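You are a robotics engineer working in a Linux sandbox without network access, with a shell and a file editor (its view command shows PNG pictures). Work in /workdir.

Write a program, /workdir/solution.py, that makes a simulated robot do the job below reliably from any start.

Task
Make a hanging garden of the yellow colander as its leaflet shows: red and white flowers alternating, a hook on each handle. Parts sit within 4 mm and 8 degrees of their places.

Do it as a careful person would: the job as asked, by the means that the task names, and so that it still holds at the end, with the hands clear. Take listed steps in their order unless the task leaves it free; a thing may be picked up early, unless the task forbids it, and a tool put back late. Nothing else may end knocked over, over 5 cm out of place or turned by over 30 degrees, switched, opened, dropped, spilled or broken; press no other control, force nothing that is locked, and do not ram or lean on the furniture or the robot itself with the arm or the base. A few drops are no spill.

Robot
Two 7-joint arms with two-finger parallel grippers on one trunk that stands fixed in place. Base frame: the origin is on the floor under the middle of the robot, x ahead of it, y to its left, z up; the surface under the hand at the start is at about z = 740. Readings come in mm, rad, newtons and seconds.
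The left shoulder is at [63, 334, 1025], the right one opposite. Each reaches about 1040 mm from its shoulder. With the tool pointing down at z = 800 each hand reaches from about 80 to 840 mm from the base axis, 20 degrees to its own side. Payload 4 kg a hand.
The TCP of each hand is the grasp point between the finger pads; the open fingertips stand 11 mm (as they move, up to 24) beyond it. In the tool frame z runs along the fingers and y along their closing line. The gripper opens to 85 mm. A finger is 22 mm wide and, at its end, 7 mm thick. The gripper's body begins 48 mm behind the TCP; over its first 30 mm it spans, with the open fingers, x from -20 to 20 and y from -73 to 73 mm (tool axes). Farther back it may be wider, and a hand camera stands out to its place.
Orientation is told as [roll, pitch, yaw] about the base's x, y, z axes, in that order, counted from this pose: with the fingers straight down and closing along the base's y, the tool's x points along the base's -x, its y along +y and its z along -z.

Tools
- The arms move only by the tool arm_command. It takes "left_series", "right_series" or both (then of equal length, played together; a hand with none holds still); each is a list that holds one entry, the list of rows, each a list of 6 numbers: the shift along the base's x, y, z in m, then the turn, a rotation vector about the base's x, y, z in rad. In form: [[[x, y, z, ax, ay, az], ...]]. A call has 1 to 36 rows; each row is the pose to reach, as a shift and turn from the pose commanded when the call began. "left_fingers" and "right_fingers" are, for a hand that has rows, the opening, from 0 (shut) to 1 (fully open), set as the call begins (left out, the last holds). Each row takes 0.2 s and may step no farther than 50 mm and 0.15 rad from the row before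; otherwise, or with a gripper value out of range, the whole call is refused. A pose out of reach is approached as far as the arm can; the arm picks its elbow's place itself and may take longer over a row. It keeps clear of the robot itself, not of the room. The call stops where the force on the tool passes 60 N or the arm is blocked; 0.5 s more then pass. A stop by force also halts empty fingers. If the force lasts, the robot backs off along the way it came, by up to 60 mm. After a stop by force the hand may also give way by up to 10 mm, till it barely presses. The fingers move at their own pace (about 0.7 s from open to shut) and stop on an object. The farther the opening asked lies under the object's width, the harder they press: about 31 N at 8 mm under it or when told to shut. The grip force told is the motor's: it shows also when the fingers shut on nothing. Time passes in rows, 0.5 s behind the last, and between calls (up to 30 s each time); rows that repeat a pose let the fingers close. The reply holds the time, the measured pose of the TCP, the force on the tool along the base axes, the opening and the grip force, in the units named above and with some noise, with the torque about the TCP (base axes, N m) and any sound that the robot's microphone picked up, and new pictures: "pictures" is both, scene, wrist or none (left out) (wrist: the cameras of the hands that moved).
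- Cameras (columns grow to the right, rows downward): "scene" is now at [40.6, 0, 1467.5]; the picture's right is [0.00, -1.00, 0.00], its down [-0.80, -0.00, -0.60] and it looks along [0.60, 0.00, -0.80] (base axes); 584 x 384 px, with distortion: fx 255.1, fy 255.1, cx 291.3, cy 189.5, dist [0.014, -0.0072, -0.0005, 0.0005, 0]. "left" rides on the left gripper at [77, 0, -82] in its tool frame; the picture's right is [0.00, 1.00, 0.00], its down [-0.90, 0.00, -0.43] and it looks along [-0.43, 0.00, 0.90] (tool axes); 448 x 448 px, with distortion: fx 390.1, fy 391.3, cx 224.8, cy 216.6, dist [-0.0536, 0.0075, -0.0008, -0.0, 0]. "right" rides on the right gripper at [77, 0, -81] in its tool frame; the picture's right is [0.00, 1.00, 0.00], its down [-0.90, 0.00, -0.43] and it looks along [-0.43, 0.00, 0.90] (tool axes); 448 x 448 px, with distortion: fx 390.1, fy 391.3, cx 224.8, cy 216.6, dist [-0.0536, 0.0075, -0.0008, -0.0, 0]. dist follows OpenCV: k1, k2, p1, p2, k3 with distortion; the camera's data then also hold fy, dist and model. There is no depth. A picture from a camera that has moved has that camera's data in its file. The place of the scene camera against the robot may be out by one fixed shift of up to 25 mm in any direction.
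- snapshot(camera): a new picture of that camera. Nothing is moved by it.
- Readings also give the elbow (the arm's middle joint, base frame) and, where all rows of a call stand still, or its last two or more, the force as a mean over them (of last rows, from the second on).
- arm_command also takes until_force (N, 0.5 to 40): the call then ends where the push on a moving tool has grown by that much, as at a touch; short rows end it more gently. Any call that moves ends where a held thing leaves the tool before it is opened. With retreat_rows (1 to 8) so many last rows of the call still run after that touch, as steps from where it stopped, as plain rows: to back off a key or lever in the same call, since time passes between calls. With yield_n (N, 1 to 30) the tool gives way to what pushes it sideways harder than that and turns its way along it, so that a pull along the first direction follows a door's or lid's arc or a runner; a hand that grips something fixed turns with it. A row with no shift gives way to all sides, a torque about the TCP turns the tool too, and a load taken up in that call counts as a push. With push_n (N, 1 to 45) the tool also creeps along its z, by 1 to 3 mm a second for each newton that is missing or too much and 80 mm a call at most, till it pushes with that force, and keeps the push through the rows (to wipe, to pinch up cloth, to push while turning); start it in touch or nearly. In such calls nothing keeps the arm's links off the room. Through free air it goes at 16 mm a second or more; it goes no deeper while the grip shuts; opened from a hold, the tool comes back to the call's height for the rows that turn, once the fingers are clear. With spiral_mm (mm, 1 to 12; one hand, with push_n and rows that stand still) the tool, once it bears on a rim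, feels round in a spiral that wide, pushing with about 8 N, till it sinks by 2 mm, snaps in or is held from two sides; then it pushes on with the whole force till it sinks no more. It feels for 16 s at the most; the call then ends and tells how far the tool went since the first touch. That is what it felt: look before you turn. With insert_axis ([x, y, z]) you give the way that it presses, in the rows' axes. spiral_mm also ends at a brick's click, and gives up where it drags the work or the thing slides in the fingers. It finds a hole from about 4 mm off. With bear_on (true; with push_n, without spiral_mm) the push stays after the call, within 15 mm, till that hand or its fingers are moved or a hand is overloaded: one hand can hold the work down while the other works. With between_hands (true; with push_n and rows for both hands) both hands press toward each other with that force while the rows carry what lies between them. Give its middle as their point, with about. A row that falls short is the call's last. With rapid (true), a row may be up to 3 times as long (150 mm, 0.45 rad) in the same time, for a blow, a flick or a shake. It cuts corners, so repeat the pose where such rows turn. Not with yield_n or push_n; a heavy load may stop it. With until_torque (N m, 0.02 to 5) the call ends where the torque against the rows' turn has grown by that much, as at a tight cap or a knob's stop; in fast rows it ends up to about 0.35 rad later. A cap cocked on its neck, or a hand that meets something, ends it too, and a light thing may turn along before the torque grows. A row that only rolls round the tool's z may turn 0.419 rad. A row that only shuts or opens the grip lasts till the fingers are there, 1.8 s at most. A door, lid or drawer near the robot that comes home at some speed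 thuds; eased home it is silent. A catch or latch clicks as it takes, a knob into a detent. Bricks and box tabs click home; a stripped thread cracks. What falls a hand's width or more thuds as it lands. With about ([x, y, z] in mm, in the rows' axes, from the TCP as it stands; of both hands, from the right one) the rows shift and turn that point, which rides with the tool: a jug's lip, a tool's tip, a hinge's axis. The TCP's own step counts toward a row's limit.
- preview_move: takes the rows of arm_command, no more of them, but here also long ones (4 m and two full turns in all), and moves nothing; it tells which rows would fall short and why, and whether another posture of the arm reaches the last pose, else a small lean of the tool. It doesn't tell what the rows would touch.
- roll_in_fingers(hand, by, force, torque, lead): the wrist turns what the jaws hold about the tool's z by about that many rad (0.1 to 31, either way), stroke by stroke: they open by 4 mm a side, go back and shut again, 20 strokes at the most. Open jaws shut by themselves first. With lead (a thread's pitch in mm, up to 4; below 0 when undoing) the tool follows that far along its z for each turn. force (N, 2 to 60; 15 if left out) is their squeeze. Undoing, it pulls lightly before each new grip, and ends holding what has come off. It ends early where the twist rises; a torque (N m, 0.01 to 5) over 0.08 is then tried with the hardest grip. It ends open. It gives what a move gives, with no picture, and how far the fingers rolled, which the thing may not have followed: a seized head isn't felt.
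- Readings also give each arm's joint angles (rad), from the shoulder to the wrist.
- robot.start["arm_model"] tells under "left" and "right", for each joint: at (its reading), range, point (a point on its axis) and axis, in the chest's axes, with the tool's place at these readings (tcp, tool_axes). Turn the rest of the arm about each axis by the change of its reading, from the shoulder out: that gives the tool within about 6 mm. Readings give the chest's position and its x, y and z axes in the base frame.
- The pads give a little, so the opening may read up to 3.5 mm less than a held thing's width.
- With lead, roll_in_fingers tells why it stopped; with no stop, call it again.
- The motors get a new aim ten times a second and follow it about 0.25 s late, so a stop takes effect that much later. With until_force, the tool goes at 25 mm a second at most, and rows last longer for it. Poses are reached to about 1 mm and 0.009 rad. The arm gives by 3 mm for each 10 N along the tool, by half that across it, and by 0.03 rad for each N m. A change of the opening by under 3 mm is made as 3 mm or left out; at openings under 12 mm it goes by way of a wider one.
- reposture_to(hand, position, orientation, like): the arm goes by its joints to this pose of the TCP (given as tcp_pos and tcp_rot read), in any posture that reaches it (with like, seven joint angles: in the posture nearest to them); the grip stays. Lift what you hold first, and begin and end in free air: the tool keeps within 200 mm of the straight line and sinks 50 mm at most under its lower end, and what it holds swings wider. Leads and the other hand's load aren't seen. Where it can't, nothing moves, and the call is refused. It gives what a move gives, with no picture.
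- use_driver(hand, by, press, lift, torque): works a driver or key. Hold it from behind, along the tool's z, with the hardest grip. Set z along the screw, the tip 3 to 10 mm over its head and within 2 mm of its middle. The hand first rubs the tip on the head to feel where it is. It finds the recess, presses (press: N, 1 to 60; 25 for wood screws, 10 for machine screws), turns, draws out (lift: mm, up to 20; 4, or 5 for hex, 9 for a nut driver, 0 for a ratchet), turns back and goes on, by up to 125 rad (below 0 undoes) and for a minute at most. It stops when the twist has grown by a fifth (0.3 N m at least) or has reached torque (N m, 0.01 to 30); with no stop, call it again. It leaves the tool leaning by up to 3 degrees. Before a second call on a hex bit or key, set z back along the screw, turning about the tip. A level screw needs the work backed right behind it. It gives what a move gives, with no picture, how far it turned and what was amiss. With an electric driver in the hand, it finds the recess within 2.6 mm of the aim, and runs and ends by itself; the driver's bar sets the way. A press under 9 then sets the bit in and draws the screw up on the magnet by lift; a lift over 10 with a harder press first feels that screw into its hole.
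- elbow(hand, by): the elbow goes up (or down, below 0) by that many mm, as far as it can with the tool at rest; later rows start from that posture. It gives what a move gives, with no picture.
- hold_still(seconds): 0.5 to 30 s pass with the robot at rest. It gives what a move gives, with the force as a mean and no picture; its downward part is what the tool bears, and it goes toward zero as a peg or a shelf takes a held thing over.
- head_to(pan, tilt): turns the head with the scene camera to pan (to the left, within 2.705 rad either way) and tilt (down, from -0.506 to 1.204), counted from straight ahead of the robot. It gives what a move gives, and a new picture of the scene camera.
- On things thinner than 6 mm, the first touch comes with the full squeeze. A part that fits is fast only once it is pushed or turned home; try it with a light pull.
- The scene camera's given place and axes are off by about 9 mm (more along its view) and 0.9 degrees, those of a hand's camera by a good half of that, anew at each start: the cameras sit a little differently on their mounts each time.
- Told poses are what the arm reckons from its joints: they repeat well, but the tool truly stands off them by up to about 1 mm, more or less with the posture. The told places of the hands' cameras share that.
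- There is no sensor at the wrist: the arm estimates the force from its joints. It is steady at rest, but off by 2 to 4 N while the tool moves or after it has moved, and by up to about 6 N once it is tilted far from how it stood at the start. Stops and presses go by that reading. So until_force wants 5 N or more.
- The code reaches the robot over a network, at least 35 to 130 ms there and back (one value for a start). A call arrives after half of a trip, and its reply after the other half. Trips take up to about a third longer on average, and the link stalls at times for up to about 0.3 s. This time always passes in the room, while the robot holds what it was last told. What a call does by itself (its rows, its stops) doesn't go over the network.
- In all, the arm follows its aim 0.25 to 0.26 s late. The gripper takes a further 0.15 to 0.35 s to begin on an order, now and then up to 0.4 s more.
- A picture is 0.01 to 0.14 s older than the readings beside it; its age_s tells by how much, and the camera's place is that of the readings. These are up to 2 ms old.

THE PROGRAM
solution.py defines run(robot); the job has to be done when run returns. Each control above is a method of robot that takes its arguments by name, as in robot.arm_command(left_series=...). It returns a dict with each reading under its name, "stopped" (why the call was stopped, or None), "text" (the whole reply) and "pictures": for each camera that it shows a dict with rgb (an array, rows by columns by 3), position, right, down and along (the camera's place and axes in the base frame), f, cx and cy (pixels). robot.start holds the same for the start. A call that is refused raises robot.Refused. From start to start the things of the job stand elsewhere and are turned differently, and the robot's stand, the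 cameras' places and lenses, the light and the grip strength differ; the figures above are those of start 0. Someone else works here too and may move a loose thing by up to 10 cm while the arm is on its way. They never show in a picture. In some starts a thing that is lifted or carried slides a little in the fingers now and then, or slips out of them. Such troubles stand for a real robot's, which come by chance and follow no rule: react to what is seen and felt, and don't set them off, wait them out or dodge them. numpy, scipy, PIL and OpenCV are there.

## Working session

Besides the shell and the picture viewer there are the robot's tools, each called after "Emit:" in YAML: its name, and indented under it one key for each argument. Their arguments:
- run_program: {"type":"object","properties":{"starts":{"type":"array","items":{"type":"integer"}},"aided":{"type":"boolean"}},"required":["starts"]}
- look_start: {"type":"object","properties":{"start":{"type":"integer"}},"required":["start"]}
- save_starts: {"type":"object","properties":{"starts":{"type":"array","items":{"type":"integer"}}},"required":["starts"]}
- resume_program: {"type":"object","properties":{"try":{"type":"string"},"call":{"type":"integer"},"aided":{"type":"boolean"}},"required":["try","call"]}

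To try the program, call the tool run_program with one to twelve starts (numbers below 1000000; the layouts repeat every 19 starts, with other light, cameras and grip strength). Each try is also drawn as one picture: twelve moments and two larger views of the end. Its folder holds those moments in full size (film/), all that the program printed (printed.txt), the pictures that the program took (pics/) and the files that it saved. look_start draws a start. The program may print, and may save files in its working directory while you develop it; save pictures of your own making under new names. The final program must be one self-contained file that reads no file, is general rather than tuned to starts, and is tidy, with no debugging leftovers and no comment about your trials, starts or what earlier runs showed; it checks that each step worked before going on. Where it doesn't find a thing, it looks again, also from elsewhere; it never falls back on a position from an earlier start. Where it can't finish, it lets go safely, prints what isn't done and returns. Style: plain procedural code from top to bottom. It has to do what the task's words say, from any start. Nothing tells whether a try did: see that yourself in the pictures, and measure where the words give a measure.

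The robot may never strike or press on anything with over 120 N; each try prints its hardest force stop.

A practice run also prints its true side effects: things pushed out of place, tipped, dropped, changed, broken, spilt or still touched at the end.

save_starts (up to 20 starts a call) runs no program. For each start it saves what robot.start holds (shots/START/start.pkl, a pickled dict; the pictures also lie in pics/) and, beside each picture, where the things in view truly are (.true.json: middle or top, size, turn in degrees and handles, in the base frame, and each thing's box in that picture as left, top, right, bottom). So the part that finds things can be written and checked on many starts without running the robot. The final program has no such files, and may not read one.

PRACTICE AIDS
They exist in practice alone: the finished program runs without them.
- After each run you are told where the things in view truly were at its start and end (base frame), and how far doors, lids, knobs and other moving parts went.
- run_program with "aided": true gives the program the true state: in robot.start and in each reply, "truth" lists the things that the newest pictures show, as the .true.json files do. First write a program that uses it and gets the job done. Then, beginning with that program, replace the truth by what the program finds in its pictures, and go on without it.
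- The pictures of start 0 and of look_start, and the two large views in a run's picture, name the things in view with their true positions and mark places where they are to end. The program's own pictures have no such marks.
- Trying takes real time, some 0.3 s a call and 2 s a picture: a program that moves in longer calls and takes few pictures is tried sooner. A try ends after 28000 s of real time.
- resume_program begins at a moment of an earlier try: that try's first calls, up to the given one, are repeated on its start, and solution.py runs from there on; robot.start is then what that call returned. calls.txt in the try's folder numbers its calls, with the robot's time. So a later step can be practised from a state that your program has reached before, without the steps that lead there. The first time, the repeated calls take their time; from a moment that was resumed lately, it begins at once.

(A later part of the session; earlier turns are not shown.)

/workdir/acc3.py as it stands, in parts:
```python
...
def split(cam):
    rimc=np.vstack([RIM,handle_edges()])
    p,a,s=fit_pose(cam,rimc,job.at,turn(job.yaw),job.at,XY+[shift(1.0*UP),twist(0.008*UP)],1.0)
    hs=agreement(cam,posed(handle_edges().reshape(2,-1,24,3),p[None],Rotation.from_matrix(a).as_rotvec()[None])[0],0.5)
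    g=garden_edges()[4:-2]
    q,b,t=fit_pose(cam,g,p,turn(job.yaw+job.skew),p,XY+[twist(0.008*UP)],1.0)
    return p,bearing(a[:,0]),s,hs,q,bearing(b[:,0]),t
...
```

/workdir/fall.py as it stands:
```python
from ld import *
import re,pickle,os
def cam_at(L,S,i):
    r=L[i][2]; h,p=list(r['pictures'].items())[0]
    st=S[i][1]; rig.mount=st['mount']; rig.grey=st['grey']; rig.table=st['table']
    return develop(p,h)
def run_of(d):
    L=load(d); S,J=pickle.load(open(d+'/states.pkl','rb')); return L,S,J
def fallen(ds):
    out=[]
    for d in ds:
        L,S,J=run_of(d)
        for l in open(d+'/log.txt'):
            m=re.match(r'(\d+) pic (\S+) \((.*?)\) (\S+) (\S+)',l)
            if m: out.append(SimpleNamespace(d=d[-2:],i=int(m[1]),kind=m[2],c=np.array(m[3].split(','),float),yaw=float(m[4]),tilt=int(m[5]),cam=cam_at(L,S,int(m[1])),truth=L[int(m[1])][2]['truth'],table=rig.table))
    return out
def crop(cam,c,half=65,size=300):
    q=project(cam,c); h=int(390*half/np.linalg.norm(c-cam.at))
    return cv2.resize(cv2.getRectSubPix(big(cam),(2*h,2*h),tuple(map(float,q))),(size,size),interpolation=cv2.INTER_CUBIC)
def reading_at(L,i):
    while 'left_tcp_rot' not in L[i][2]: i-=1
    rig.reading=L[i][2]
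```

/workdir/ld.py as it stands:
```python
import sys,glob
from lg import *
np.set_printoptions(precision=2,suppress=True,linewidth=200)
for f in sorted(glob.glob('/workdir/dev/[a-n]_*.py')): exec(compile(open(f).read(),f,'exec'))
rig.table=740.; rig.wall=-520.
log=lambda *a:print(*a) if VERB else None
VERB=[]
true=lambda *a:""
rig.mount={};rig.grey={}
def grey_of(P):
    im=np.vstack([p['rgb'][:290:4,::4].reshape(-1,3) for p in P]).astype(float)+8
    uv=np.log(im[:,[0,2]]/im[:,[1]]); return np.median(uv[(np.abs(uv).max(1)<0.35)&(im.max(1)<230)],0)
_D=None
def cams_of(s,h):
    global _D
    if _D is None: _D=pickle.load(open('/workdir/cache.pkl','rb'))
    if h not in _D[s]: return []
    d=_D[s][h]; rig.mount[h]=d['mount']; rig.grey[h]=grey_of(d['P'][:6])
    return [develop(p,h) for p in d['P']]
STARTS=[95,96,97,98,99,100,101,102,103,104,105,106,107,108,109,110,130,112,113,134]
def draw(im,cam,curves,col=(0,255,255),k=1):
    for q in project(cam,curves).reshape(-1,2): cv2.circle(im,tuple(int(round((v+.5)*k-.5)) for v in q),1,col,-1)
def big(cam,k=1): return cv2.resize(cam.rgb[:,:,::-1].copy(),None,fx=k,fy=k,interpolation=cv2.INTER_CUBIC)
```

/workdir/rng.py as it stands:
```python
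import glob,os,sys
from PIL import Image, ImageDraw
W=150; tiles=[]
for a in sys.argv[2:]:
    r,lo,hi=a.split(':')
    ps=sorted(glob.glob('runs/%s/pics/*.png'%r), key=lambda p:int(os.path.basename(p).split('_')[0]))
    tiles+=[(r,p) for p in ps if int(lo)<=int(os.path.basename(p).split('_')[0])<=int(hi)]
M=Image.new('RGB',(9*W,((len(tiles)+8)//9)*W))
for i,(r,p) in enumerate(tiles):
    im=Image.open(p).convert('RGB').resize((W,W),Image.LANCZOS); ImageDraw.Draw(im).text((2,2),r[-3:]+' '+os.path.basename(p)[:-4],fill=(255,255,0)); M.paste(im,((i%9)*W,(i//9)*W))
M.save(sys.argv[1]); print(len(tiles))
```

```bash
cd /workdir; awk '$1>535' runs/075_start159/log.txt | cut -c1-200 | tail -100
```

```text
539   held 475 False 
539   garden [-1.0 -0.6] 0.00 0.24
543   held 525 False 
543   garden [-1.0 0.0] -0.19 0.21
545   down [0.0 -0.2 -0.6] None (1.30, -1.40, 3.50)
549   garden [-1.0 -0.1] -0.35 0.29
549   seated [1.0 1.0 0.0] -0.00 0.66 0.47 
558   block right 1.30 [-0.7 0.4 0.0] 0.65
558   slot [-0.2 -2.4 29.9] -0.01 (0.37, 0.33, 0.37, 0.33) 
558   slot [0.5 0.3 30.0] -0.02 (0.54, 0.38, 0.54, 0.38) 
558 hook 0 right 0.30 [-15.5 0.0 21.0] 903.90
563   close [-0.6 -0.2 0.0] 0.58
568   lift [0.5 0.2 -0.2] None
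570   hook grip 4.00
571   showing [488.6 -165.1 1104.4] (0.00, 0.30) ([480.0 -93.6 1069.5], -1.57, 1.45)
586   shown [4.1 -0.0 -0.4] [-0.0 5.2 0.0] (0.72, 0.46) 
587   hanging right 0 23.40 0.06
594 STOP reposture_to stopped (right hand): the held thing left the tool; the commanded pose is now the measured one
594   LOST hook
602   block right 1.30 [-0.6 0.1 0.0] 0.69
602   slot [0.2 -2.4 29.9] 0.00 (0.35, 0.31, 0.35, 0.31) 
602   slot [-21.9 -3.7 18.7] -0.89 (0.07, 0.09, -0.00, -0.00) 
602 hook 0 right 0.30 [-15.5 0.0 21.0] 998.00
608   close [-0.2 -1.1 0.0] 0.59
614   lift [0.4 0.1 -0.1] None
616   hook grip 4.00
617   showing [488.6 -165.1 1104.4] (0.00, 0.30) ([480.0 -93.6 1069.5], -1.57, 1.45)
632   shown [1.1 -0.0 1.6] [0.0 1.2 0.0] (0.66, 0.41) 
633   hanging right 0 24.60 0.00
642   handle [-0.9 -0.7 0.0] 0.44 
646   handle [-1.4 -2.4 0.0] 0.15 
648   in None (1.60, 1.10, -0.80)
649   in None (2.00, 0.80, 0.00)
650   in None (0.50, 1.10, 0.90)
656   handle [2.1 0.1 0.0] 0.41 
656   hung [-0.0 -2.7 0.0] 0.40 
667   handle [-1.5 1.5 0.0] 0.40 
667   hung [0.0 1.4 0.0] 0.50 
674   block right 1.30 [0.5 0.1 0.0] 0.73
674   slot [-21.9 3.7 18.7] -0.89 (0.09, 0.07, -0.00, 0.01) 
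674   slot [-22.0 -3.7 18.6] -0.90 (0.07, 0.09, 0.00, 0.00) 
678   block right 0.90 [1.7 -0.5 0.0] 0.65
678   slot [-11.3 2.6 27.3] -0.42 (0.08, 0.04, 0.06, 0.06) 
678   slot [-10.6 -2.6 27.5] -0.40 (0.04, 0.08, 0.02, 0.04) 
681   flat hook [726.3 -251.6 741.7] 0.23 
683   flat hook [710.9 -343.3 741.7] 0.20 
685   flat hook [737.5 -256.5 741.7] 0.26 
687   closer [730.5 -262.2 741.7] 0.19 
689   flat hook [711.1 -349.4 741.7] 0.20 
692   flat hook [544.9 56.3 739.7] 0.14 
697   flat hook [674.9 -122.4 741.7] 0.14 
703   flat hook [734.7 -270.0 741.7] 0.20 
706   flat hook [259.9 -329.0 741.7] 0.08 
708   flat hook [703.8 -337.9 741.7] 0.18 
711   flat hook [438.5 147.4 741.7] 0.12 
717   flat hook [516.9 218.2 741.7] 0.12 
722   flat hook [731.0 -261.3 741.7] 0.21 
727   flat hook [543.5 58.2 739.7] 0.12 
730   flat hook [549.3 52.1 739.7] 0.15 
734   flat hook [618.3 -628.0 741.7] 0.16 
736   flat hook [715.9 -334.8 741.7] 0.24 
740   flat hook [437.2 207.2 741.7] 0.09 
742   flat hook [792.8 205.2 741.7] 0.10 
742 Traceback (most recent call last):
  File "solution.py", line 2005, in run
    build_garden()
    ~~~~~~~~~~~~^^
  File "solution.py", line 1992, in build_garden
    hang_hook(side)
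    ~~~~~~~~~^^^^^^
  File "solution.py", line 1943, in hang_hook
    plan = plan_hook(find_hooks(), side)
  File "solution.py", line 1628, in plan_hook
    raise RuntimeError("no hook was found within reach")
RuntimeError: no hook was found within reach
```

```bash
cd /workdir; python - <<'E'
from fall import *
L,S,J=run_of('runs/075_start159')
for i in range(586,600):
    n,k,r=L[i]
    if 'right_tcp_pos' in r: print(i,n,k.get('hand'),r['time_s'],r['right_tcp_pos'],np.round(r['right_tcp_rot'],2),r['right_opening'],(r['stopped'] or '')[:30], [l for l in r['text'].split('\n') if 'sound' in l.lower()])
E
python rng.py /tmp/a.png 075_start159:590:760
```

```text
587 arm_command None 959.4 [488.7, -164.6, 1104.8] [-0.    0.3   3.14] 4.0  []
588 reposture_to left 962.0 [488.7, -164.7, 1104.8] [-0.    0.3   3.14] 4.0  []
589 reposture_to left 964.8 [488.7, -164.6, 1104.8] [-0.    0.3   3.14] 4.0  []
590 reposture_to left 966.7 [488.7, -164.5, 1104.8] [-0.    0.3   3.14] 4.0  []
591 reposture_to left 968.7 [488.7, -164.5, 1104.8] [-0.    0.3   3.14] 4.0  []
592 reposture_to left 970.9 [488.7, -164.5, 1104.9] [-0.    0.3   3.14] 4.0  []
593 reposture_to right 973.6 [521.0, 9.1, 1069.3] [ 0.    0.29 -2.38] 4.0  []
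594 reposture_to right 975.9 [556.4, 131.6, 1054.4] [-0.    0.26 -1.89] 0.0 stopped (right hand): the held []
595 arm_command None 978.5 [556.7, 130.9, 1056.1] [ 0.    0.26 -1.89] 85.1  []
596 arm_command None 979.3 [556.7, 130.9, 1056.1] [ 0.    0.26 -1.89] 85.1  []
597 reposture_to right 981.8 [584.0, -69.0, 1032.7] [ 0.    0.33 -2.64] 85.1  []
598 reposture_to right 984.4 [610.7, -267.7, 1009.7] [0.  0.4 2.9] 85.1  []
599 reposture_to right 988.9 [611.3, -267.9, 1009.7] [0.   0.85 2.9 ] 85.1  []
24
```

View /tmp/a.png

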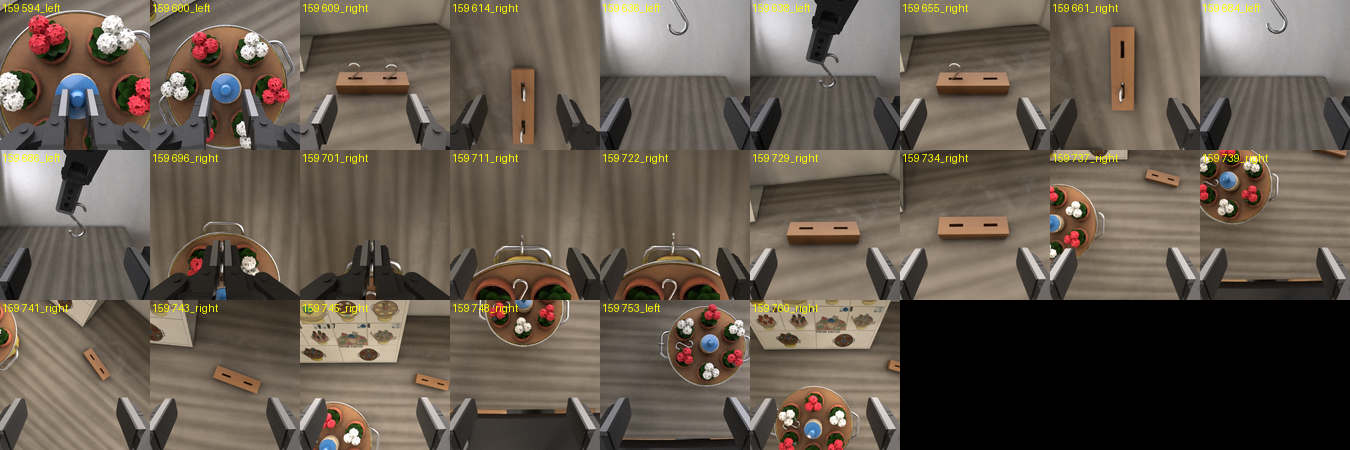

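View /workdir/runs/075_start159/film.png

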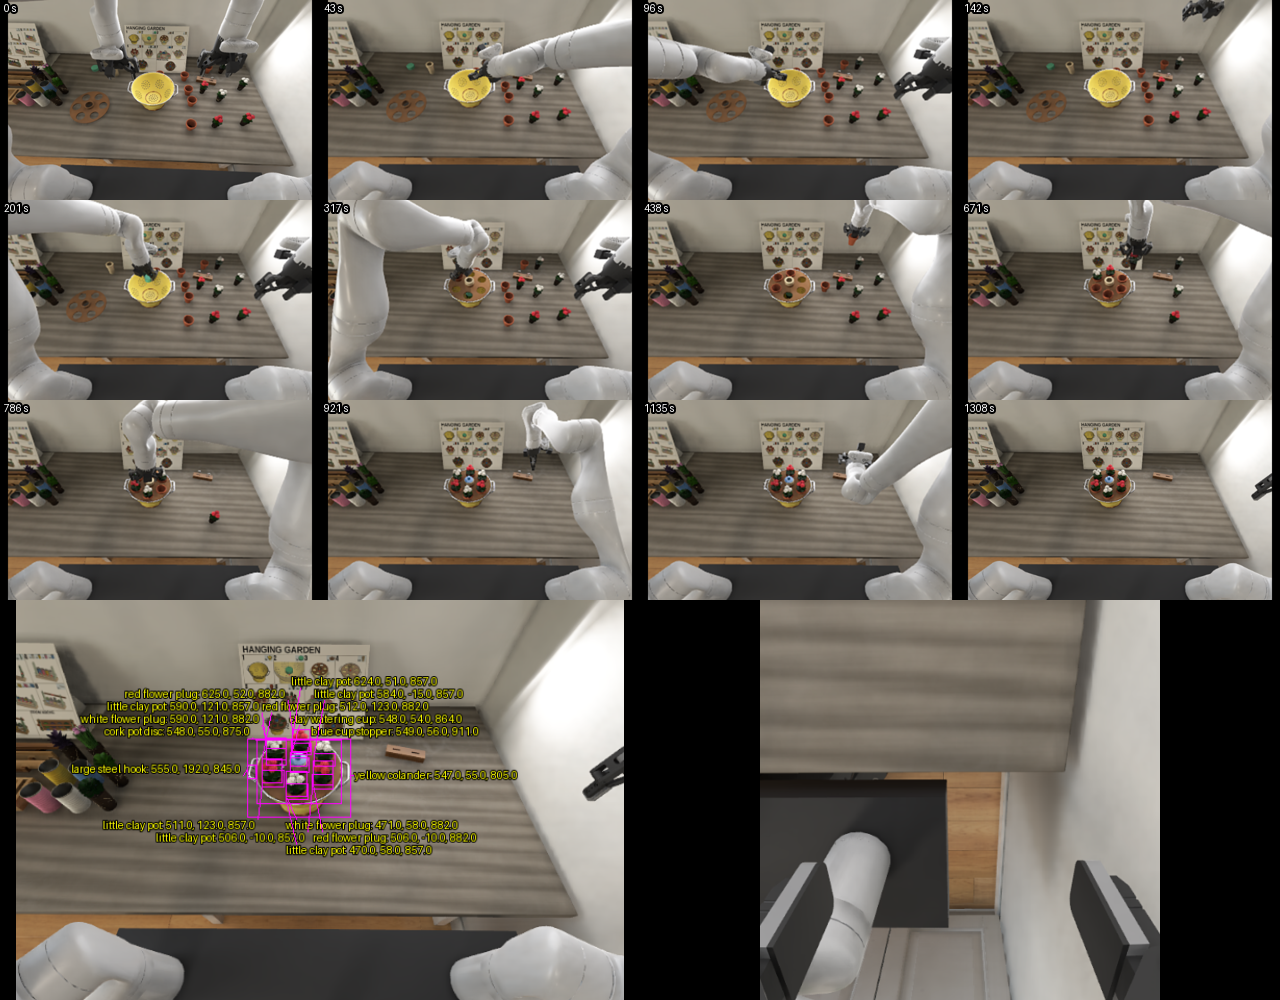

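```bash
cd /workdir; sed -n 1,262p dev/f_job.py
```

```text
# ---------------------------------------------------------------- following the colander

def garden_edges():
    """What is seen of the garden from above, in the frame of the disc."""
    kinds = [kind for kind, _ in job.done]
    curves = [RIM[:4]]
    for hole in range(6):
        filling = [kind for kind, k in job.done if k == hole]
        rims = PARTS["pot"].outline + PARTS["pot"].seat * UP if filling else ring(24.5, 130.5)[None]
        curves.append(rims[:1 if len(filling) > 1 else 2] + HOLES[hole])
    top = [kind for kind in ("disc", "cup", "stopper") if kind in kinds][-1]
    curves.append(PARTS[top].outline[top == "disc":][:2] + PARTS[top].seat * UP)
    return np.vstack(curves)


def follow_colander(cam, trust=0.5):
    """Update the colander's pose from a picture. Returns how far it was off, or None if it is not seen."""
    if ("disc", None) in job.done:
        curves, yaw = garden_edges(), job.yaw + job.skew
        shifts = lattice(np.arange(-112, 113, 4), np.arange(-112, 113, 4), [0])
        scores = agreement(cam, standing(curves[:, ::2], shifts + (*job.at[:2], yaw), rig.table), 2.5)
        start = shifts[np.argmax(scores * (1 + 0.3 * (np.abs(shifts).max(1) < 6)))] + (*job.at[:2], yaw)
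        place, score = fit_edges([cam], lambda p: standing(curves, p, rig.table), start, [1.5, 1.5, 0.02], 1.5)
        turned, trust = place[2] - yaw, trust * min(1.0, (score / 0.4) ** 2)
        log('  garden', place[:2] - job.at[:2], np.degrees(turned), score)  #DEV
    else:
        fit = fit_drain_holes([cam], rig.mount[cam.hand], np.array([*job.at, 0, 0, job.yaw]))
        log('  drain', fit and (fit[0] - job.at, np.degrees(wrap(fit[1] - job.yaw, np.pi / 3))))  #DEV
        if fit is None:
            return None
        place, turned, trust, score = fit[0], wrap(fit[1] - job.yaw, np.pi / 3), 1.6 * trust, 1.0
    off = max(apart(place, job.at), 100 * abs(turned))
    if score < (0.12 if off < 6 else 0.2):
        return None
    share = trust if off < 6 else 1.0
    job.at, job.yaw = job.at + share * np.append(place[:2] - job.at[:2], 0), job.yaw + share * turned
    return off


def refind_colander(hand):
    """Look for the colander from higher up, with an empty hand. Returns the picture."""
    for spin in (0.0, 0.8, -0.8, 1.6, -1.6):
        cam = view(hand, job.at + 100 * UP, 400, spin)
        off = follow_colander(cam)
        if off is not None and off < 6:
            return cam
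    raise RuntimeError("the colander was lost from sight")


# ---------------------------------------------------------------- taking a part and setting it down

SOFT = ("pad", "red", "white")


def lift(hand, body):
    """Lift a thing, given as points on it, and bring it out from under the colander's rim if it reaches there."""
    away = level(bearing(body.mean(0) - job.at))
    overlap = (colander_surface() @ away).max() + 6 - (body @ away).min() if body[:, 2].min() < rig.table + 10 else 0
    move(hand, tool_frame(hand)[0] + 50 * UP + max(overlap, 0) * away, step=15, settle=0)


def pick(thing, plan):
    """Grip a loose thing and lift it. Returns it as a load, with its pose in the tool's frame, or None."""
    shape, hand, attitude = PARTS[thing.kind], plan.hand, (plan.heading, plan.lean)
    sight = (plan.heading, max(plan.lean, 0.15)) if shape.fallen else attitude
    width, opened, shut = shape.jaws
    take_turn(hand)
    set_fingers(hand, opened)
    high = grip_point(shape, thing.at, *attitude) + (190 if thing.kind == "disc" else 135 - shape.low) * UP
    if cross(hand, high, *sight) or move(hand, within_reach(hand, high, *sight), *sight):
        return None
    if thing.at[2] < rig.table + 5:
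        found = note_things(snapshot(hand), shape.part if shape.fallen else None)
        forget(thing)
        seen = nearest([other for other in found if other.kind == thing.kind], thing.at, 10)
        log('  seen', seen and (seen.at - thing.at, seen.score))  #DEV
        if seen is None or (shape.fallen and shape.fallen.tilt < 3 and abs(wrap(seen.yaw - thing.yaw)) > 0.15):
            return None
        thing = seen
        room = clearance(obstacles(thing), hand, grip_point(shape, thing.at, *attitude), *attitude, opened)
        if room < 4 and plan.take_merit > 12:
            return None
    if move(hand, grip_point(shape, thing.at, *sight) + (shape.height - shape.low + 14) * UP, *sight, until_force=10):
        return None
    freedoms = ([shift((1.2, 0, 0)), shift((0, 1.2, 0))] + [shift(1.5 * UP)] * int(thing.at[2] > rig.table + 5)
                + [twist(0.03 * UP)] * (shape.period > 0))
    place, axes, score = fit_pose(snapshot(hand), shape.outline, thing.at, turn(thing.yaw), thing.at, freedoms, 1.0)
    log('  close', place - thing.at, score, true(shape.part, place))  #DEV
    forget(thing)
    if score < 0.6 * shape.least:
        return None
    goal = grip_point(shape, place, *attitude)
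    move(hand, goal + (shape.height - shape.low + 6) * UP, *attitude)
    move(hand, goal, *attitude, step=10, until_force=8)
    if tool_frame(hand)[0][2] > goal[2] + (5 if shape.fallen else 3):
        log('  STOPPED EARLY', tool_frame(hand)[0] - goal, rig.reading["stopped"])  #DEV
        return None
    held = set_fingers(hand, shut)
    log('  grip', held, rig.reading[hand + "_gripper_force"], tool_frame(hand)[0] - goal)  #DEV
    if not (shut - 3 if shape.part in SOFT else width - 7) < held < width + 6:
        set_fingers(hand, opened)
        return None
    pos, tool = tool_frame(hand)
    job.load = SimpleNamespace(kind=thing.kind, hand=hand, foot=(place - pos) @ tool * (1, 0, 1), axes=tool.T @ axes,
                               width=held, colour=shape.part in SOFT and between_fingers(shape.part, snapshot(hand)))
    lift(hand, surface(thing))
    return job.load


def between_fingers(part, cam):
    """How many pixels between the fingers have the colour of a soft part."""
    return (coloured(cam, "pad") if part == "pad" else leafy(cam))[200:, 160:290].sum()


def still_held(cam):
    """Whether the load is still in the fingers: a hard one keeps them apart, a soft one has to be seen."""
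    load, part = job.load, PARTS[job.load.kind].part
    log('  held', between_fingers(part, cam), load.colour, true(part, tool_frame(load.hand)[0] + tool_frame(load.hand)[1] @ load.foot))  #DEV
    narrow = rig.reading[load.hand + "_opening"] < load.width - 4
    if between_fingers(part, cam) < load.colour / 4 if part in SOFT else narrow:
        log('  LOST', load.kind, rig.reading[load.hand + "_opening"])  #DEV
        job.load = None
    return job.load is not None


def let_go():
    """Open the fingers round the load, and lift the hand clear of it."""
    hand, shape = job.load.hand, PARTS[job.load.kind]
    job.load = None
    set_fingers(hand, max(shape.jaws[0], rig.reading[hand + "_opening"]) + (22 if shape.part in ("red", "white") else 12))
    rise(hand, tool_frame(hand)[0][2] + 80, step=20)


def lay_down(lean, slack=15, far_from=()):
    """Put the load on a bare place of the table, with the hand at a lean, or at less if there is no room for that.

    It may touch some mm early. Returns that place.
    """
    load = job.load
    shape, hand = PARTS[load.kind], load.hand
    body = shape.fallen.body if shape.fallen else np.zeros((1, 3))
    for attempt in range(5):
        height = -((load.foot + body @ load.axes.T) @ tool_axes(0, lean).T)[:, 2].min()
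        wrong_way_round = bool(shape.fallen) and attempt < 2 and (tool_axes(0, lean) @ load.axes)[0, 0] < -0.7
        goal, heading = free_spot(hand, shape.radius, height, lean, 1.6 * wrong_way_round, far_from)
        log('  lay down', goal, heading, lean)  #DEV
        if goal is None:
            lean *= 0.8
            continue
        stopped = cross(hand, goal, heading, lean, shape.radius, 100)
        if not still_held(snapshot(hand)):
            return goal
        if not (stopped or move(hand, goal + (45 + slack) * UP, heading, lean, until_force=15)):
            move(hand, goal - (1.5 if shape.part in SOFT else 6) * UP, heading, lean, step=6, until_force=7)
        log('  laid', tool_frame(hand)[0] - goal, rig.reading["stopped"])  #DEV
        if tool_frame(hand)[0][2] < goal[2] + slack + 20 * attempt:
            let_go()
            return goal
        job.failures.append((hand, goal, heading, lean))
    raise RuntimeError("there is no room to put the %s down" % shape.part)


def pinch(hand, opening):
    """Close the fingers from an opening on, step by step, till they press lightly. False if they meet nothing."""
    for asked in np.arange(opening, 13, -3.5):
        set_fingers(hand, asked)
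        if rig.reading[hand + "_gripper_force"] > 0.6:
            return True
    return False


def neighbours(spot):
    """The small loose parts round a spot, the nearest first."""
    near = [thing for thing in job.loose if 0 < apart(thing.at, spot) < 190 and PARTS[thing.kind].radius < 50]
    return sorted(near, key=lambda thing: apart(thing.at, spot))


def set_aside(thing, far_from=()):
    """Try to move a loose part to a bare place, which may have to be far from some points. False if it is out of reach."""
    plan = plan_take(thing)
    log('ASIDE', thing, plan)  #DEV
    if plan is None or plan.take_merit < -10:
        return False
    if pick(thing, plan):
        look_for(PARTS[thing.kind].part, lay_down(plan.put_lean, far_from=far_from))
    return True


def dislodge(spot):
    """Sweep what lies at a spot on the table out from under the bowl, or else make room round it.

    Returns where to look for it then, or None if neither can be done.
    """
    if spot[2] > rig.table + 50:
        return None
    plan = apart(spot, job.at) < 160 and all(apart(spot, old) > 12 for old in job.swept) and plan_sweep(spot)
    if not plan:
        return spot if any(set_aside(thing, [spot]) for thing in neighbours(spot)) else None
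    (hand, start, end), before = plan, backed(plan[1], 65)
    job.swept.append(spot)
    take_turn(hand)
    set_fingers(hand, 0)
    if not (cross(hand, *before) or move(hand, *before, until_force=10) or move(hand, *start, step=8, until_force=8)):
        move(hand, *end, step=8, until_force=7)
    log('SWEPT', tool_frame(hand)[0] - end[0], rig.reading["stopped"], rig.reading[hand + "_contact_force"])  #DEV
    back_off(hand, 90)
    rise(hand, rig.table + 200)
    return end[0]


def fetch(part, body, floor):
    """Bring a part that lies anyhow, given as points on it, to a bare place. Returns where to look for it then."""
    plan = plan_fetch(body, floor)
    log('FETCH', part, plan)  #DEV
    if plan is None:
        moved_to = dislodge(body.mean(0))
        if moved_to is None:
            raise RuntimeError("a %s lies out of reach" % part)
        return moved_to
    hand, (pos, *attitude), before = plan.hand, plan.pose, backed(plan.pose, 65)
    take_turn(hand)
    set_fingers(hand, plan.opening)
    if not (cross(hand, *before) or move(hand, within_reach(hand, *before), *attitude, until_force=10)):
        move(hand, pos, *attitude, step=8, until_force=8)
    log('  reached', tool_frame(hand)[0] - pos, rig.reading["stopped"])  #DEV
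    arrived = np.linalg.norm(tool_frame(hand)[0] - pos) < 9
    if arrived and (pinch(hand, min(plan.width - 3, 45)) if part in SOFT else set_fingers(hand, 0) > 10):
        tool = tool_axes(*attitude)
        log('  grip', rig.reading[hand + "_opening"], rig.reading[hand + "_gripper_force"])  #DEV
        job.load = SimpleNamespace(kind=part, hand=hand, foot=(body[:, 2].min() - pos[2]) * tool[2], axes=tool.T, width=14,
                                   colour=part in SOFT and between_fingers(part, snapshot(hand)))
        lift(hand, body)
        return lay_down(attitude[1], 60)
    set_fingers(hand, plan.opening)
    back_off(hand, 50)
    job.failures.append((hand, pos, *attitude))
    return pos


def measure_disc(cam):
    """Correct how the disc is turned in the fingers, by its holes."""
    pos, tool = tool_frame(job.load.hand)
    foot = pos + tool @ job.load.foot
    _, axes, score = fit_pose(cam, PARTS["disc"].outline, foot, tool @ job.load.axes, foot,
                              [shift(vector) for vector in np.eye(3)] + [twist(0.035 * UP)], 1.5)
    log('  disc in hand', _ - foot, np.degrees(wrap(bearing(axes[:, 0]) - bearing(tool @ job.load.axes[:, 0]))), score)  #DEV
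    if score > 0.12:
        job.load.axes = tool.T @ axes


def set_in(heading, hole):
    """Carry the load to its seat, lower it till it bears and let go. False if it did not get there.

    A pot slides the last few mm down its taper by itself, since in the fingers it would shove the disc aside.
    """
    load = job.load
    shape, hand, sure = PARTS[load.kind], load.hand, False
    lean = np.arctan2(load.axes[0, 2], -load.axes[2, 2])
    entry = {"pad": 40, "cup": 72, "pot": 51, "red": 60, "white": 60}.get(load.kind, 20) * UP
    lowest, leeway = {"pot": (7, 16), "stopper": (-1.5, 4)}.get(load.kind, (-1.5, 11))
```

```bash
cd /workdir; sed -n 82,260p dev/e_plan.py; python - <<'E'
from PIL import Image
M=Image.new('RGB',(1344,448))
for i,p in enumerate(['711_right','739_right','753_left']):
    M.paste(Image.open('runs/075_start159/pics/%s.png'%p).convert('RGB'),(i*448,0))
M.save('/tmp/a.png')
E
```

```text
def silhouettes(cam, clouds, margin=17):
    """The part of a picture that the open fingers and some known things take up."""
    known = np.zeros(cam.bright.shape, np.uint8)
    known[260:, :95] = known[260:, 353:] = 1
    for points in clouds:
        cv2.fillConvexPoly(known, cv2.convexHull(project(cam, points).astype(np.int32)), 1)
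    return cv2.dilate(known, np.ones((margin, margin))) > 0


def find_clutter(cams):
    """Points that some picture shows as coloured but unknown, and that none shows as bare table."""
    cells = lattice(np.arange(250, 1000, 14), np.arange(-800, 800, 14), rig.table + np.array([30, 60, 90, 120]))
    coloured_in, bare_in = np.zeros((2, len(cells)))
    for cam in cams:
        tinted = np.abs(cam.tint).max(2) > 0.2
        unknown = ~silhouettes(cam, [job.leaflet, colander_surface()] + [surface(thing) for thing in job.loose])
        pixels = project(cam, cells)
        coloured_in += sample(unknown & ndimage.binary_opening(tinted, iterations=2), pixels)
        bare_in += sample(unknown & ~ndimage.binary_dilation(tinted, iterations=3), pixels)
    return cells[(coloured_in > 0.5) & (bare_in < 0.5)]


def find_wall(cams):
    """Where the table ends at the lighter wall on the right."""
    across, steps = np.arange(-440, -960, -3), 0
    for cam in cams:
        pixels = project(cam, lattice(np.arange(300, 800, 10), across, [rig.table])).reshape(-1, len(across), 2)
        shade, inside = np.log(sample(cam.bright, pixels) + 1), (np.abs(pixels - 224) < 220).all(2)
        steps += (np.clip(shade[:, 6:] - shade[:, :-6], -0.4, 0.4) * (inside[:, 6:] & inside[:, :-6])).mean(0)
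    return across[steps.argmax() + 3] if steps.max() > 0.3 else rig.wall


def survey(hand, x, y, heading, lean, sought=None):
    take_turn(hand)
    if rig.reading[hand + "_opening"] < 60:
        set_fingers(hand, 85)
    cam = view(hand, np.array([x, y, rig.table]), 520, heading - outward(hand, (x, y)), lean)
    note_things(cam, sought)
    return cam


def missing(part):
    return len(loose(part)) + sum(kind == part for kind, _ in job.done) < NEEDED[part]


def look_for(part, near):
    """Look round a point and then over the table, till as many of a part are known as are still needed.

    Returns the spots that have the part's colour, but where not even a closer look made it out.
    """
    hand = min(SHOULDER, key=lambda hand: apart(SHOULDER[hand], near) - 150 * (hand in rig.out))
    x, y = np.clip(near[:2], (380, rig.wall + 150), (780, 500))
    elsewhere, doubtful = sorted(SURVEY + CORNERS, key=lambda stop: apart(stop[1:], near)), []
    for stop in [(hand, x, y, outward(hand, (x, y)), LOOK_DOWN)] + elsewhere:
        if missing(part):
            for spot in suspects(survey(*stop, part), part):
                if missing(part) and all(apart(spot, old) > 50 for old in doubtful):
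                    note_things(view(stop[0], spot, 370), part)
                    log('  suspect', spot)  #DEV
                    doubtful += [] if nearest(loose(part), spot, 45) else [spot]
            log('  looked', stop, [(t.kind, t.at[:2], t.score) for t in loose(part)])  #DEV
    return doubtful


def mark_colours(cam, part):
    """Mark each pixel as speaking for a fallen part, against it, or neither where it shows something known."""
    flower = part in ("red", "white")
    alike = ("red", "white") if flower else (part,)
    marks = (cam.tint[..., 0] > 0.45) & (cam.tint[..., 1] < 0.05) if part == "pot" else coloured(cam, part)
    if part in ("cup", "white"):
        marks &= cam.bright > 1.3 * np.median(cam.bright)
    if flower:
        marks |= leafy(cam) | ((cam.bright < 0.65 * np.median(cam.bright)) & (np.abs(cam.tint - (0.15, -0.1)) < 0.15).all(2))
    known = silhouettes(cam, [cloud[cloud[:, 2] > rig.table + 125] for cloud in planted(alike)], 7)
    known |= silhouettes(cam, [job.leaflet] + [surface(thing) for kind in alike for thing in loose(kind)])
    hidden = silhouettes(cam, planted(("red", "white")))
    cam.marks = np.where(marks, 1.0 - known, 0.4 * hidden - 0.7)
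    return cam


def stray_spots(cam, part):
    """Where on the table a picture shows a patch of a part's colour that is not accounted for."""
    marks = ndimage.binary_opening((mark_colours(cam, part).marks == 1) & (leafy(cam) | (part not in ("red", "white"))))
    return [unproject(cam, [middle_of(blob)], rig.table + 22)[0] for blob in blobs(marks, least=120)]


def suspects(cam, part):
    """The stray spots in the open, away from all that is known. The cup's colour is too like the table's to tell."""
    if part == "cup" or not PARTS[part].profile:
        return []
    known = silhouettes(cam, [colander_surface()] + [surface(thing) for thing in job.loose], 3)
    return [spot for spot in stray_spots(cam, part)
            if NEAR_EDGE + 20 < spot[0] < 960 and rig.wall + 15 < spot[1] < 800
            and not sample(known, project(cam, spot[None]))[0] and cdist([spot], job.clutter).min(initial=100) > 45]


def colour_agreement(cam, bodies, slack):
    """For each body, the sum of the marks that it covers in a picture."""
    pixels = project(cam, bodies)
    spread = pixels - pixels.mean(-2, keepdims=True)
    area = np.sqrt(np.linalg.det(spread.swapaxes(-1, -2) @ spread)) / pixels.shape[-2]
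    return area * sample(cv2.GaussianBlur(cam.marks, (0, 0), slack), pixels).mean(-1)


def fit_stray(part, cams, centre, floor):
    """Points on the part that some marked pictures show over a floor round a centre, or None. It may be sunk in a hole."""
    body = body_of(part) - PARTS[part].height / 2 * UP

    def placed(points, p):
        bodies = posed(points, p[:, :3], np.c_[p[:, 3:], np.zeros(len(p))])
        return bodies + np.maximum(rig.table - bodies[:, :, 2:].min(1, keepdims=True), 0) * UP

    def bodies_at(p):
        return np.maximum(placed(body[::len(body) // 100], p), (-np.inf, -np.inf, floor))

    places = lattice(np.arange(-128, 129, 8), np.arange(-128, 129, 8), np.arange(4, 100, 8)) + (*centre[:2], floor)
    place = places[sum(colour_agreement(cam, places[:, None] + lattice(*[[-12, 0, 12]] * 3), 2) for cam in cams).argmax()]
    poses = lattice([-14, 0, 14], [-14, 0, 14], [-42, -28, -14, 0, 14], *[np.arange(-3, 3.1, 0.5)] * 2)
    poses = poses[np.hypot(*poses[:, 3:].T) < 3.2] + (*place, 0, 0)
    starts = poses[np.argsort(-sum(colour_agreement(cam, bodies_at(poses), 4) for cam in cams))[:24:3]]
    pose, _ = max((fit_edges(cams, bodies_at, start, [3, 3, 3, 0.12, 0.12], 1.0, colour_agreement) for start in starts),
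                  key=lambda fit: fit[1])
    axes = Rotation.from_rotvec([*pose[3:], 0]).as_matrix()  #DEV
    new = np.mean([sample(cam.marks == 1, project(cam, bodies_at(pose[None]))) for cam in cams])
    log('  stray', part, pose[:3] - job.at, np.degrees(np.arccos(axes[2, 2])), np.degrees(bearing(axes[:, 2])), _, new, true(part, pose[:3] - PARTS[part].height / 2 * UP, True))  #DEV
    return placed(body, pose[None])[0] if new > 0.25 else None


def take_stock():
    for across in (0.7 * job.at[1], 200.0, -100.0):
        target = np.array([880.0, across, rig.table + 110])
        job.leaflet = find_leaflet(view("left", target, 560, -outward("left", target), 0.9))
        if job.leaflet is not None:
            break
    else:
        raise RuntimeError("the leaflet was not found")
    cams = [survey(*stop) for stop in SURVEY]
    job.clutter, rig.wall = find_clutter(cams), find_wall(cams)
    log('stock', rig.wall, [(t.kind, t.at[:2].round()) for t in job.loose], len(job.clutter))  #DEV


# ---------------------------------------------------------------- choosing how to hold the hand

AROUND = np.arange(0, 2 * np.pi, np.pi / 18)


def fingertip(opening):
    """How far the fingertips stand beyond the TCP."""
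    return np.sqrt(57 ** 2 - (opening / 2 - 5) ** 2) - 31.9


def hand_boxes(opening):
    """The hand as boxes in the tool's frame: from and to along x, half the width, from and to along z."""
    tip, half = fingertip(opening), opening / 2
    return np.array([(-11, 11, half + 7, tip - 6, tip), (-11, 11, half + 13, tip - 42, tip - 6),
                     (-16, 16, half + 32, tip - 75, tip - 42), (-20, 20, 73, -100, -48), (-54, 66, 38, -160, -82),
                     (66, 100, 20, -120, -83), (40, 80, 50, -162, -128), (-50, 50, 50, -370, -160)], np.float32)


def gap_to_hand(points, opening):
    """The least room between the hand and some points in the tool's frame."""
    (x, y, z), boxes = points.astype(np.float32).T, hand_boxes(opening).T[..., None]
    return np.sqrt((np.maximum(np.maximum(boxes[0] - x, x - boxes[1]), 0) ** 2 + np.maximum(abs(y) - boxes[2], 0) ** 2
                    + np.maximum(np.maximum(boxes[3] - z, z - boxes[4]), 0) ** 2).min(initial=1e6))


def clearance(points, hand, pos, heading, lean, opening):
    """The least room between the hand and the table or some points, at a pose and on the way up from it."""
    boxes, axes = hand_boxes(opening)[2:], tool_axes(heading, lean)
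    room = 6 + pos[2] - rig.table + ((boxes[:, :2] * axes[2, 0]).min(1) + (boxes[:, 3:] * axes[2, 2]).min(1)).min()
    for higher in (0, 60, 120, 180):
        place = within_reach(hand, pos + higher * UP, heading, lean)
        if higher == 0 or apart(place, pos) > 1:
            room = min(room, gap_to_hand((points - place) @ axes, opening))
    return room


def gap_to_arm(points, hand, pos, heading, lean):
    """The least room between some points and the wrist with the near half of the forearm."""
```

View /tmp/a.png

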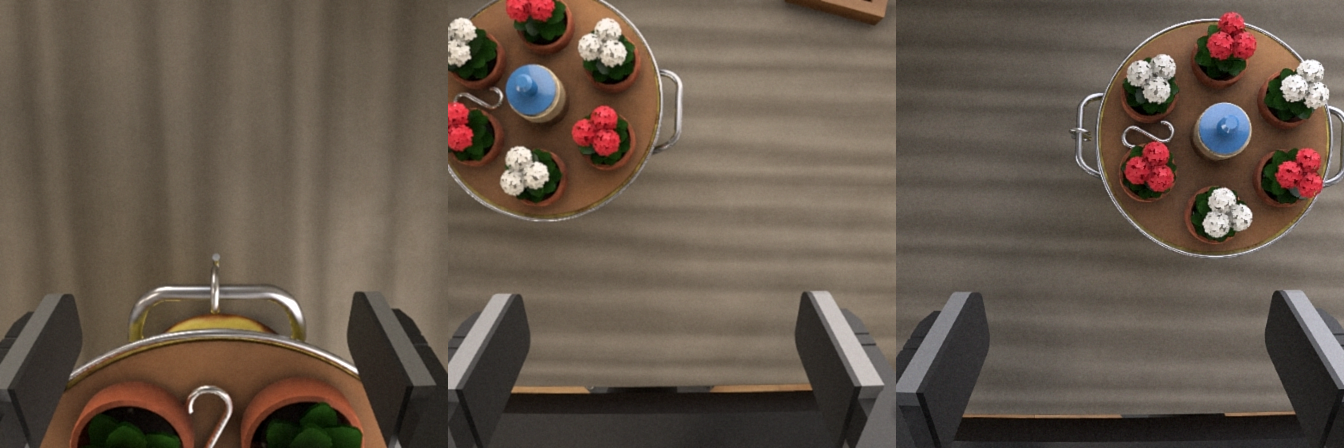

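```bash
cd /workdir; grep -l "hanging\| hook [01] " runs/*/log.txt | wc -l; grep -H "LOST" runs/*/log.txt | awk '{print $1,$3,$4}' | sed 's/runs.//; s/.log.txt//' | tr '\n' ';'; echo; cat ev.py; sed -n 260,420p dev/e_plan.py
```

```text
78
020_start0:327 pot 46.50;020_start13:382 white 44.50;020_start13:544 white 44.10;028_start4:125 disc 43.60;028_start5:228 pot 46.00;030_start10:157 cup 40.70;030_start10:260 pot 46.80;030_start11:349 white 43.60;030_start4:97 pad 40.40;030_start4:199 cup 40.80;033_start27:175 pot 46.40;033_start27:592 stopper 2.60;033_start33:99 pad 41.20;033_start35:148 cup 40.80;033_start35:280 pot 43.50;033_start36:102 pad 41.20;033_start36:320 pot 46.00;034_start40:428 red 44.00;034_start40:546 white 44.80;034_start41:102 pad 40.70;034_start42:216 pot 46.00;034_start42:414 pot 43.70;034_start43:372 red 42.80;034_start43:583 stopper 8.10;034_start46:315 pot 46.40;034_start48:213 pot 46.50;034_start48:245 pot 46.50;035_start5:114 pad 40.70;035_start5:346 cup 8.00;036_start1:153 disc 43.90;036_start1:587 pot 46.40;036_start1:849 red 40.70;036_start1:952 red 41.00;036_start1:1052 red 41.00;036_start3:390 pot 0.00;037_start51:103 pad 41.20;037_start52:543 red 44.50;037_start58:415 white 44.30;037_start59:209 pot 46.40;037_start59:517 white 43.60;037_start61:395 white 42.90;037_start61:509 white 41.00;037_start61:526 white 40.70;037_start61:542 white 41.00;037_start61:560 white 41.00;037_start61:576 white 40.30;037_start61:598 white 38.00;037_start61:614 white 39.10;037_start61:636 white 35.30;037_start61:658 white 32.30;046_start62:105 pad 41.70;046_start63:402 white 43.50;046_start68:475 red 44.40;046_start69:210 pot 45.60;046_start69:616 red 44.00;046_start69:713 stopper 7.20;046_start70:112 pad 41.10;046_start70:415 red 42.80;046_start71:101 pad 41.50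;046_start72:102 pad 41.30;052_start80:104 pad 41.60;057_start80:84 pad 44.80;062_start114:321 pot 46.10;067_start143:101 pad 40.30;067_start143:356 pot 46.10;067_start143:414 lying pot;072_start157:408 red 42.80;072_start157:521 lying red;072_start157:543 lying red;072_start157:566 lying red;072_start163:490 white 44.40;072_start163:522 white 44.80;075_start159:594 hook ;075_start161:438 white 43.90;075_start161:524 white 44.70;
import glob,os,json,sys,numpy as np
from PIL import Image, ImageDraw
out=sys.argv[1]; W=165; rows=[]
for r in sys.argv[2:]:
    ps=sorted(glob.glob('runs/%s/pics/*.png'%r), key=lambda p:int(os.path.basename(p).split('_')[0]))
    ps=[p for p in ps if 'scene' not in p and not os.path.basename(p).startswith('000')]
    J=[json.load(open(p[:-4]+'.json')) for p in ps]
    high=[j['position'][2]>1215 for j in J]
    n0=max(i for i in range(40) if high[i] and not any(high[i+1:i+6]))
    n0=min(i for i in range(15,45) if high[i] and not any(high[i+1:i+4]))
    ev=[i for i in range(n0+1,len(ps)) if high[i] and not high[i-1]]
    print(r,len(ps),[(os.path.basename(ps[i])[:-4],next((k for k in range(99) if i+k>=len(ps) or not high[i+k]))) for i in ev])
    if ev: rows.append((r,[ps[i] for i in ev]))
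tiles=[(r,p) for r,l in rows for p in l]
M=Image.new('RGB',(8*W,((len(tiles)+7)//8)*W))
for i,(r,p) in enumerate(tiles):
    im=Image.open(p).convert('RGB').resize((W,W),Image.LANCZOS); ImageDraw.Draw(im).text((2,2),r[-3:]+' '+os.path.basename(p)[:-4],fill=(255,255,0)); M.paste(im,((i%8)*W,(i//8)*W))
M.save(out)
    """The least room between some points and the wrist with the near half of the forearm."""
    wrist, joints = wrist_from_shoulder(hand, pos, heading, lean), elbow_up(hand, pos, heading, lean)
    forearm = Rotation.from_euler("ZY", [bearing(wrist), joints[1] + joints[3]]).apply(UP)
    spine = SHOULDER[hand] + wrist + np.vstack([np.outer([30, 60, 90, 120], tool_axes(heading, lean)[:, 2]),
                                                np.outer([0, -40, -80, -120, -160], forearm)])
    return cdist(points, spine).min(initial=1000) - 50


def best_attitude(hand, pose_at, attitudes, points, opening, headroom):
    """Of some (heading, lean) pairs, the one with most room and fewest twists and failures.

    Returns its merit, and the hand's position, heading and lean.
    """
    best = (-np.inf, None, None, None)
    middle, reach = pose_at(*attitudes[0]), max(260, 480 * np.sin(min(abs(attitudes[0][1]), 1.5)))
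    points, clutter = (cloud[np.linalg.norm((cloud - middle)[:, :2], axis=1) < reach] for cloud in (points, job.clutter))
    for heading, lean in sorted(attitudes, key=lambda pair: abs(wrap(pair[0] - outward(hand, middle)))):
        pos, spin = pose_at(heading, lean), abs(wrap(heading - outward(hand, middle)))
        corners = pos + np.array([(100, 0, -83), (0, 75, -48), (0, -75, -48), (0, 0, 25)]) @ tool_axes(heading, lean).T
        if (26 - 2 * spin > best[0] and spin < 2.7 and corners[:, 1].min() > rig.wall + 22
                and all(reaches(hand, place, heading, lean) for place in
                        (pos, pos + headroom * UP, within_reach(hand, pos + 2.7 * headroom * UP, heading, lean)))
                and gap_to_arm(points, hand, pos, heading, lean) > 15):
            room = clearance(points, hand, pos, heading, lean, opening)
            failures = sum(apart(place, pos) < 45 and abs(wrap(h - heading)) < 0.45 and abs(t - lean) < 0.18
                           for other, place, h, t in job.failures if other == hand)
            merit = (min(room, 18) + min(room, 6) * 4 - 24 - 2 * spin - 5 * failures
                     + min(clearance(clutter, hand, pos, heading, lean, opening), 20) * 0.4)
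            best = max(best, (merit, pos, heading, lean), key=lambda choice: choice[0])
    return best


def merit_of(hand, pose, points, headroom, opening=22):
    return best_attitude(hand, lambda *_: pose[0], [pose[1:]], points, opening, headroom)[0]


def grip_point(shape, foot, heading, lean):
    """Where the TCP goes to hold an upright thing whose foot is at a point."""
    beyond = (shape.grip - shape.low - 11 * np.sin(lean)) / np.cos(lean)
    return foot + shape.grip * UP + tool_axes(heading, lean)[:, 2] * (beyond - fingertip(shape.jaws[0]))


def plan_transfer(thing, seat=None, hole=-1):
    """The hand and attitude to take an upright thing with, and the heading to bring it to its seat with."""
    shape, plans = PARTS[thing.kind], []
    here, there = obstacles(thing), obstacles(thing, hole)
    for hand in sorted(SHOULDER, key=lambda hand: apart(SHOULDER[hand], thing.at) - 150 * (hand in rig.out)):
        for lean in (0.3, 0.15, 0.45, 0.0, 0.6, 0.72, 0.85):
            take = put = best_attitude(hand, lambda h, t: grip_point(shape, thing.at, h, t), [(h, lean) for h in AROUND],
                                       there if thing.at[2] > rig.table + 20 else here, shape.jaws[1], 90)
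            if take[1] is not None and seat is not None:
                headings = take[2] - thing.yaw + job.yaw + AROUND[::6] if thing.kind == "disc" else AROUND
                put = best_attitude(hand, lambda h, t: grip_point(shape, seat, h, t), [(h, lean) for h in headings],
                                    there, shape.jaws[0] + 12, 90)
            if put[1] is not None:
                plans.append(SimpleNamespace(merit=take[0] + put[0] - 8 * abs(lean - 0.25), take_merit=take[0], hand=hand,
                                             heading=take[2], lean=lean, put_heading=put[2], put_lean=lean))
                if plans[-1].merit > 47:
                    break
        if plans and max(plan.merit for plan in plans) > 35:
            break
    return max(plans, key=lambda plan: plan.merit, default=None)


def plan_righting(thing):
    """The hand and attitude to take a fallen thing with, and the lean that rights it, or only keeps it as it lies."""
    shape, points, plans = PARTS[thing.kind], obstacles(thing), []
    for hand, side, lean in product(SHOULDER, (1, -1), np.arange(-0.45, 0.96, 0.1)):
        headings = AROUND[::3] if shape.fallen.tilt > 3 else [thing.yaw + np.pi * (side < 0)]
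        take = best_attitude(hand, lambda h, t: grip_point(shape, thing.at, h, t), [(h, lean) for h in headings],
                             points, shape.jaws[1], 90)
        righted = lean + side * (1.45 if shape.fallen.tilt > 3 else min(shape.fallen.tilt, 1.7))
        if take[1] is not None:
            fits = -0.5 < righted < 1.5
            plans.append(SimpleNamespace(merit=take[0] - 6 * abs(lean - 0.1) - (6 * abs(righted - 0.5) if fits else 20),
                                         take_merit=take[0], hand=hand, heading=take[2], lean=lean,
                                         put_lean=righted if fits else lean))
    return max(plans, key=lambda plan: plan.merit, default=None)


def plan_take(thing, seat=None, hole=-1):
    return plan_righting(thing) if PARTS[thing.kind].fallen else plan_transfer(thing, seat, hole)


def plan_fetch(body, floor):
    """The hand, pose and opening to take a thing that lies anyhow on a floor, by its middle or else toward an end."""
    shown, points, plans = body[body[:, 2] > floor], obstacles(), []
    lengthwise = np.linalg.svd(shown - shown.mean(0), full_matrices=False)[2][0]

    def width(heading, lean):
        x, y, _ = ((shown - spot) @ tool_axes(heading, lean)).T
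        return 2 * np.abs(y[np.abs(x) < 14]).max(initial=0)

    for share in (0.0, 0.16, -0.16, 0.32, -0.32):
        spot = (shown.min(0) + shown.max(0)) / 2 + share * np.ptp(shown @ lengthwise) * lengthwise
        for hand in SHOULDER:
            for opening, lean, beyond in lattice([52, 62, 72, 85], np.arange(0, 1.41, 0.2), [15, 6]):
                beyond = min(beyond, (spot[2] - floor - 2 - 11 * np.sin(lean)) / np.cos(lean))
                attitudes = [(h, lean) for h in AROUND if width(h, lean) < opening - 9]
                merit, *pose = best_attitude(hand, lambda h, t: spot + (beyond - 22) * tool_axes(h, t)[:, 2], attitudes,
                                             points, opening, 60) if attitudes else [-np.inf]
                if merit > -12:
                    plans.append(SimpleNamespace(merit=merit - 0.5 * opening - 6 * lean + 1.5 * beyond - 50 * abs(share),
                                                 hand=hand, pose=pose, opening=opening, width=width(*pose[1:])))
        if any(plan.merit > 0 for plan in plans):
            break
    return max(plans, key=lambda plan: plan.merit, default=None)


def plan_sweep(spot):
    """The hand and both end poses of a stroke with shut fingers, off the bowl's foot and through a spot, or None."""
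    points, plans = obstacles(), []
    points = points[(np.abs(np.linalg.norm((points - job.at)[:, :2], axis=1) - 133) > 14) | (points[:, 2] > rig.table + 120)]
    for hand, side, (nearest_in, length), lean, slant in product(SHOULDER, (1, -1), ((80, 140), (80, 100), (90, 100)),
                                                                 (-0.9, 1.05, 1.2), np.arange(-0.75, 0.8, 0.15)):
        out = bearing(spot - job.at) - 0.4 * side
        deepest = job.at + max(0.9 * apart(spot, job.at) - 22, nearest_in) * level(out) + 15 * UP
        heading, ahead = out + np.pi * (lean > 0) + slant, level(out + side * np.pi / 2)
        way = [backed((deepest + along * ahead, heading - side * along / 290, lean), fingertip(0))
               for along in np.linspace(-50, length, 8)]
        merit = min(merit_of(hand, pose, points, 0, 0) for pose in way + [backed(way[0], 65)])
        if merit > 0:
            merit += 0.1 * length - nearest_in - 12 * abs(side * slant + 0.3) - 4 * ahead[0]
            plans.append((merit, hand, way[0], way[-1]))
    log('SWEEP', spot - job.at, max(plans, key=lambda plan: plan[0]) if plans else None)  #DEV
    return max(plans, key=lambda plan: plan[0])[1:] if plans else None


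def free_spot(hand, radius, height, lean, least_spin, far_from):
    """A bare place for a load, and how to hold the hand there with the TCP at a height: (position, heading)."""
    spots = lattice(np.arange(360, 700, 30), np.arange(max(rig.wall + 150, -500), 480, 30), [rig.table])
    points = np.vstack([obstacles(), job.clutter, job.clutter + 30 * UP])
    room = cKDTree(points[:, :2]).query(spots[:, :2])[0] - radius
    for centre, distance in [(job.at, 130)] + [(point, 230) for point in far_from]:
        room[np.linalg.norm((spots - centre)[:, :2], axis=1) < distance] = -200
    merits = (np.minimum(room, 80) - 0.04 * np.linalg.norm((spots - tool_frame(hand)[0])[:, :2], axis=1)
              - 0.3 * np.maximum(np.linalg.norm((spots - SHOULDER[hand])[:, :2], axis=1) - 620, 0))
    best = (-np.inf, None, None)
    for k in np.argsort(-merits):
        if best[0] < merits[k] + 40 and room[k] > 8:
            goal = spots[k] + height * UP
            attitudes = [(h, lean) for h in AROUND if abs(wrap(h - outward(hand, goal))) >= least_spin
                         and reaches(hand, goal, h, lean) and gap_to_hand((points - goal) @ tool_axes(h, lean), 75) > 15]
            if attitudes:
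                merit, pos, heading, _ = best_attitude(hand, lambda *_: goal, attitudes, points, 75, 90)
                best = max(best, (merits[k] + 2 * merit, pos, heading), key=lambda choice: choice[0])
    return best[1:]


def cross(hand, pos, heading, lean, radius=0.0, below=0.0):
    """Travel to above a point, just clear of all on the way. A load has a radius and hangs below the TCP."""
    take_turn(hand)
    way = np.linspace(tool_frame(hand)[0][:2], pos[:2], 30)
    points = obstacles()
    near = points[cKDTree(way).query(points[:, :2])[0] < max(95, radius + 50), 2]
    return travel(hand, pos, heading, lean, near.max(initial=rig.table + 130) + 35 + max(below, 35))
```

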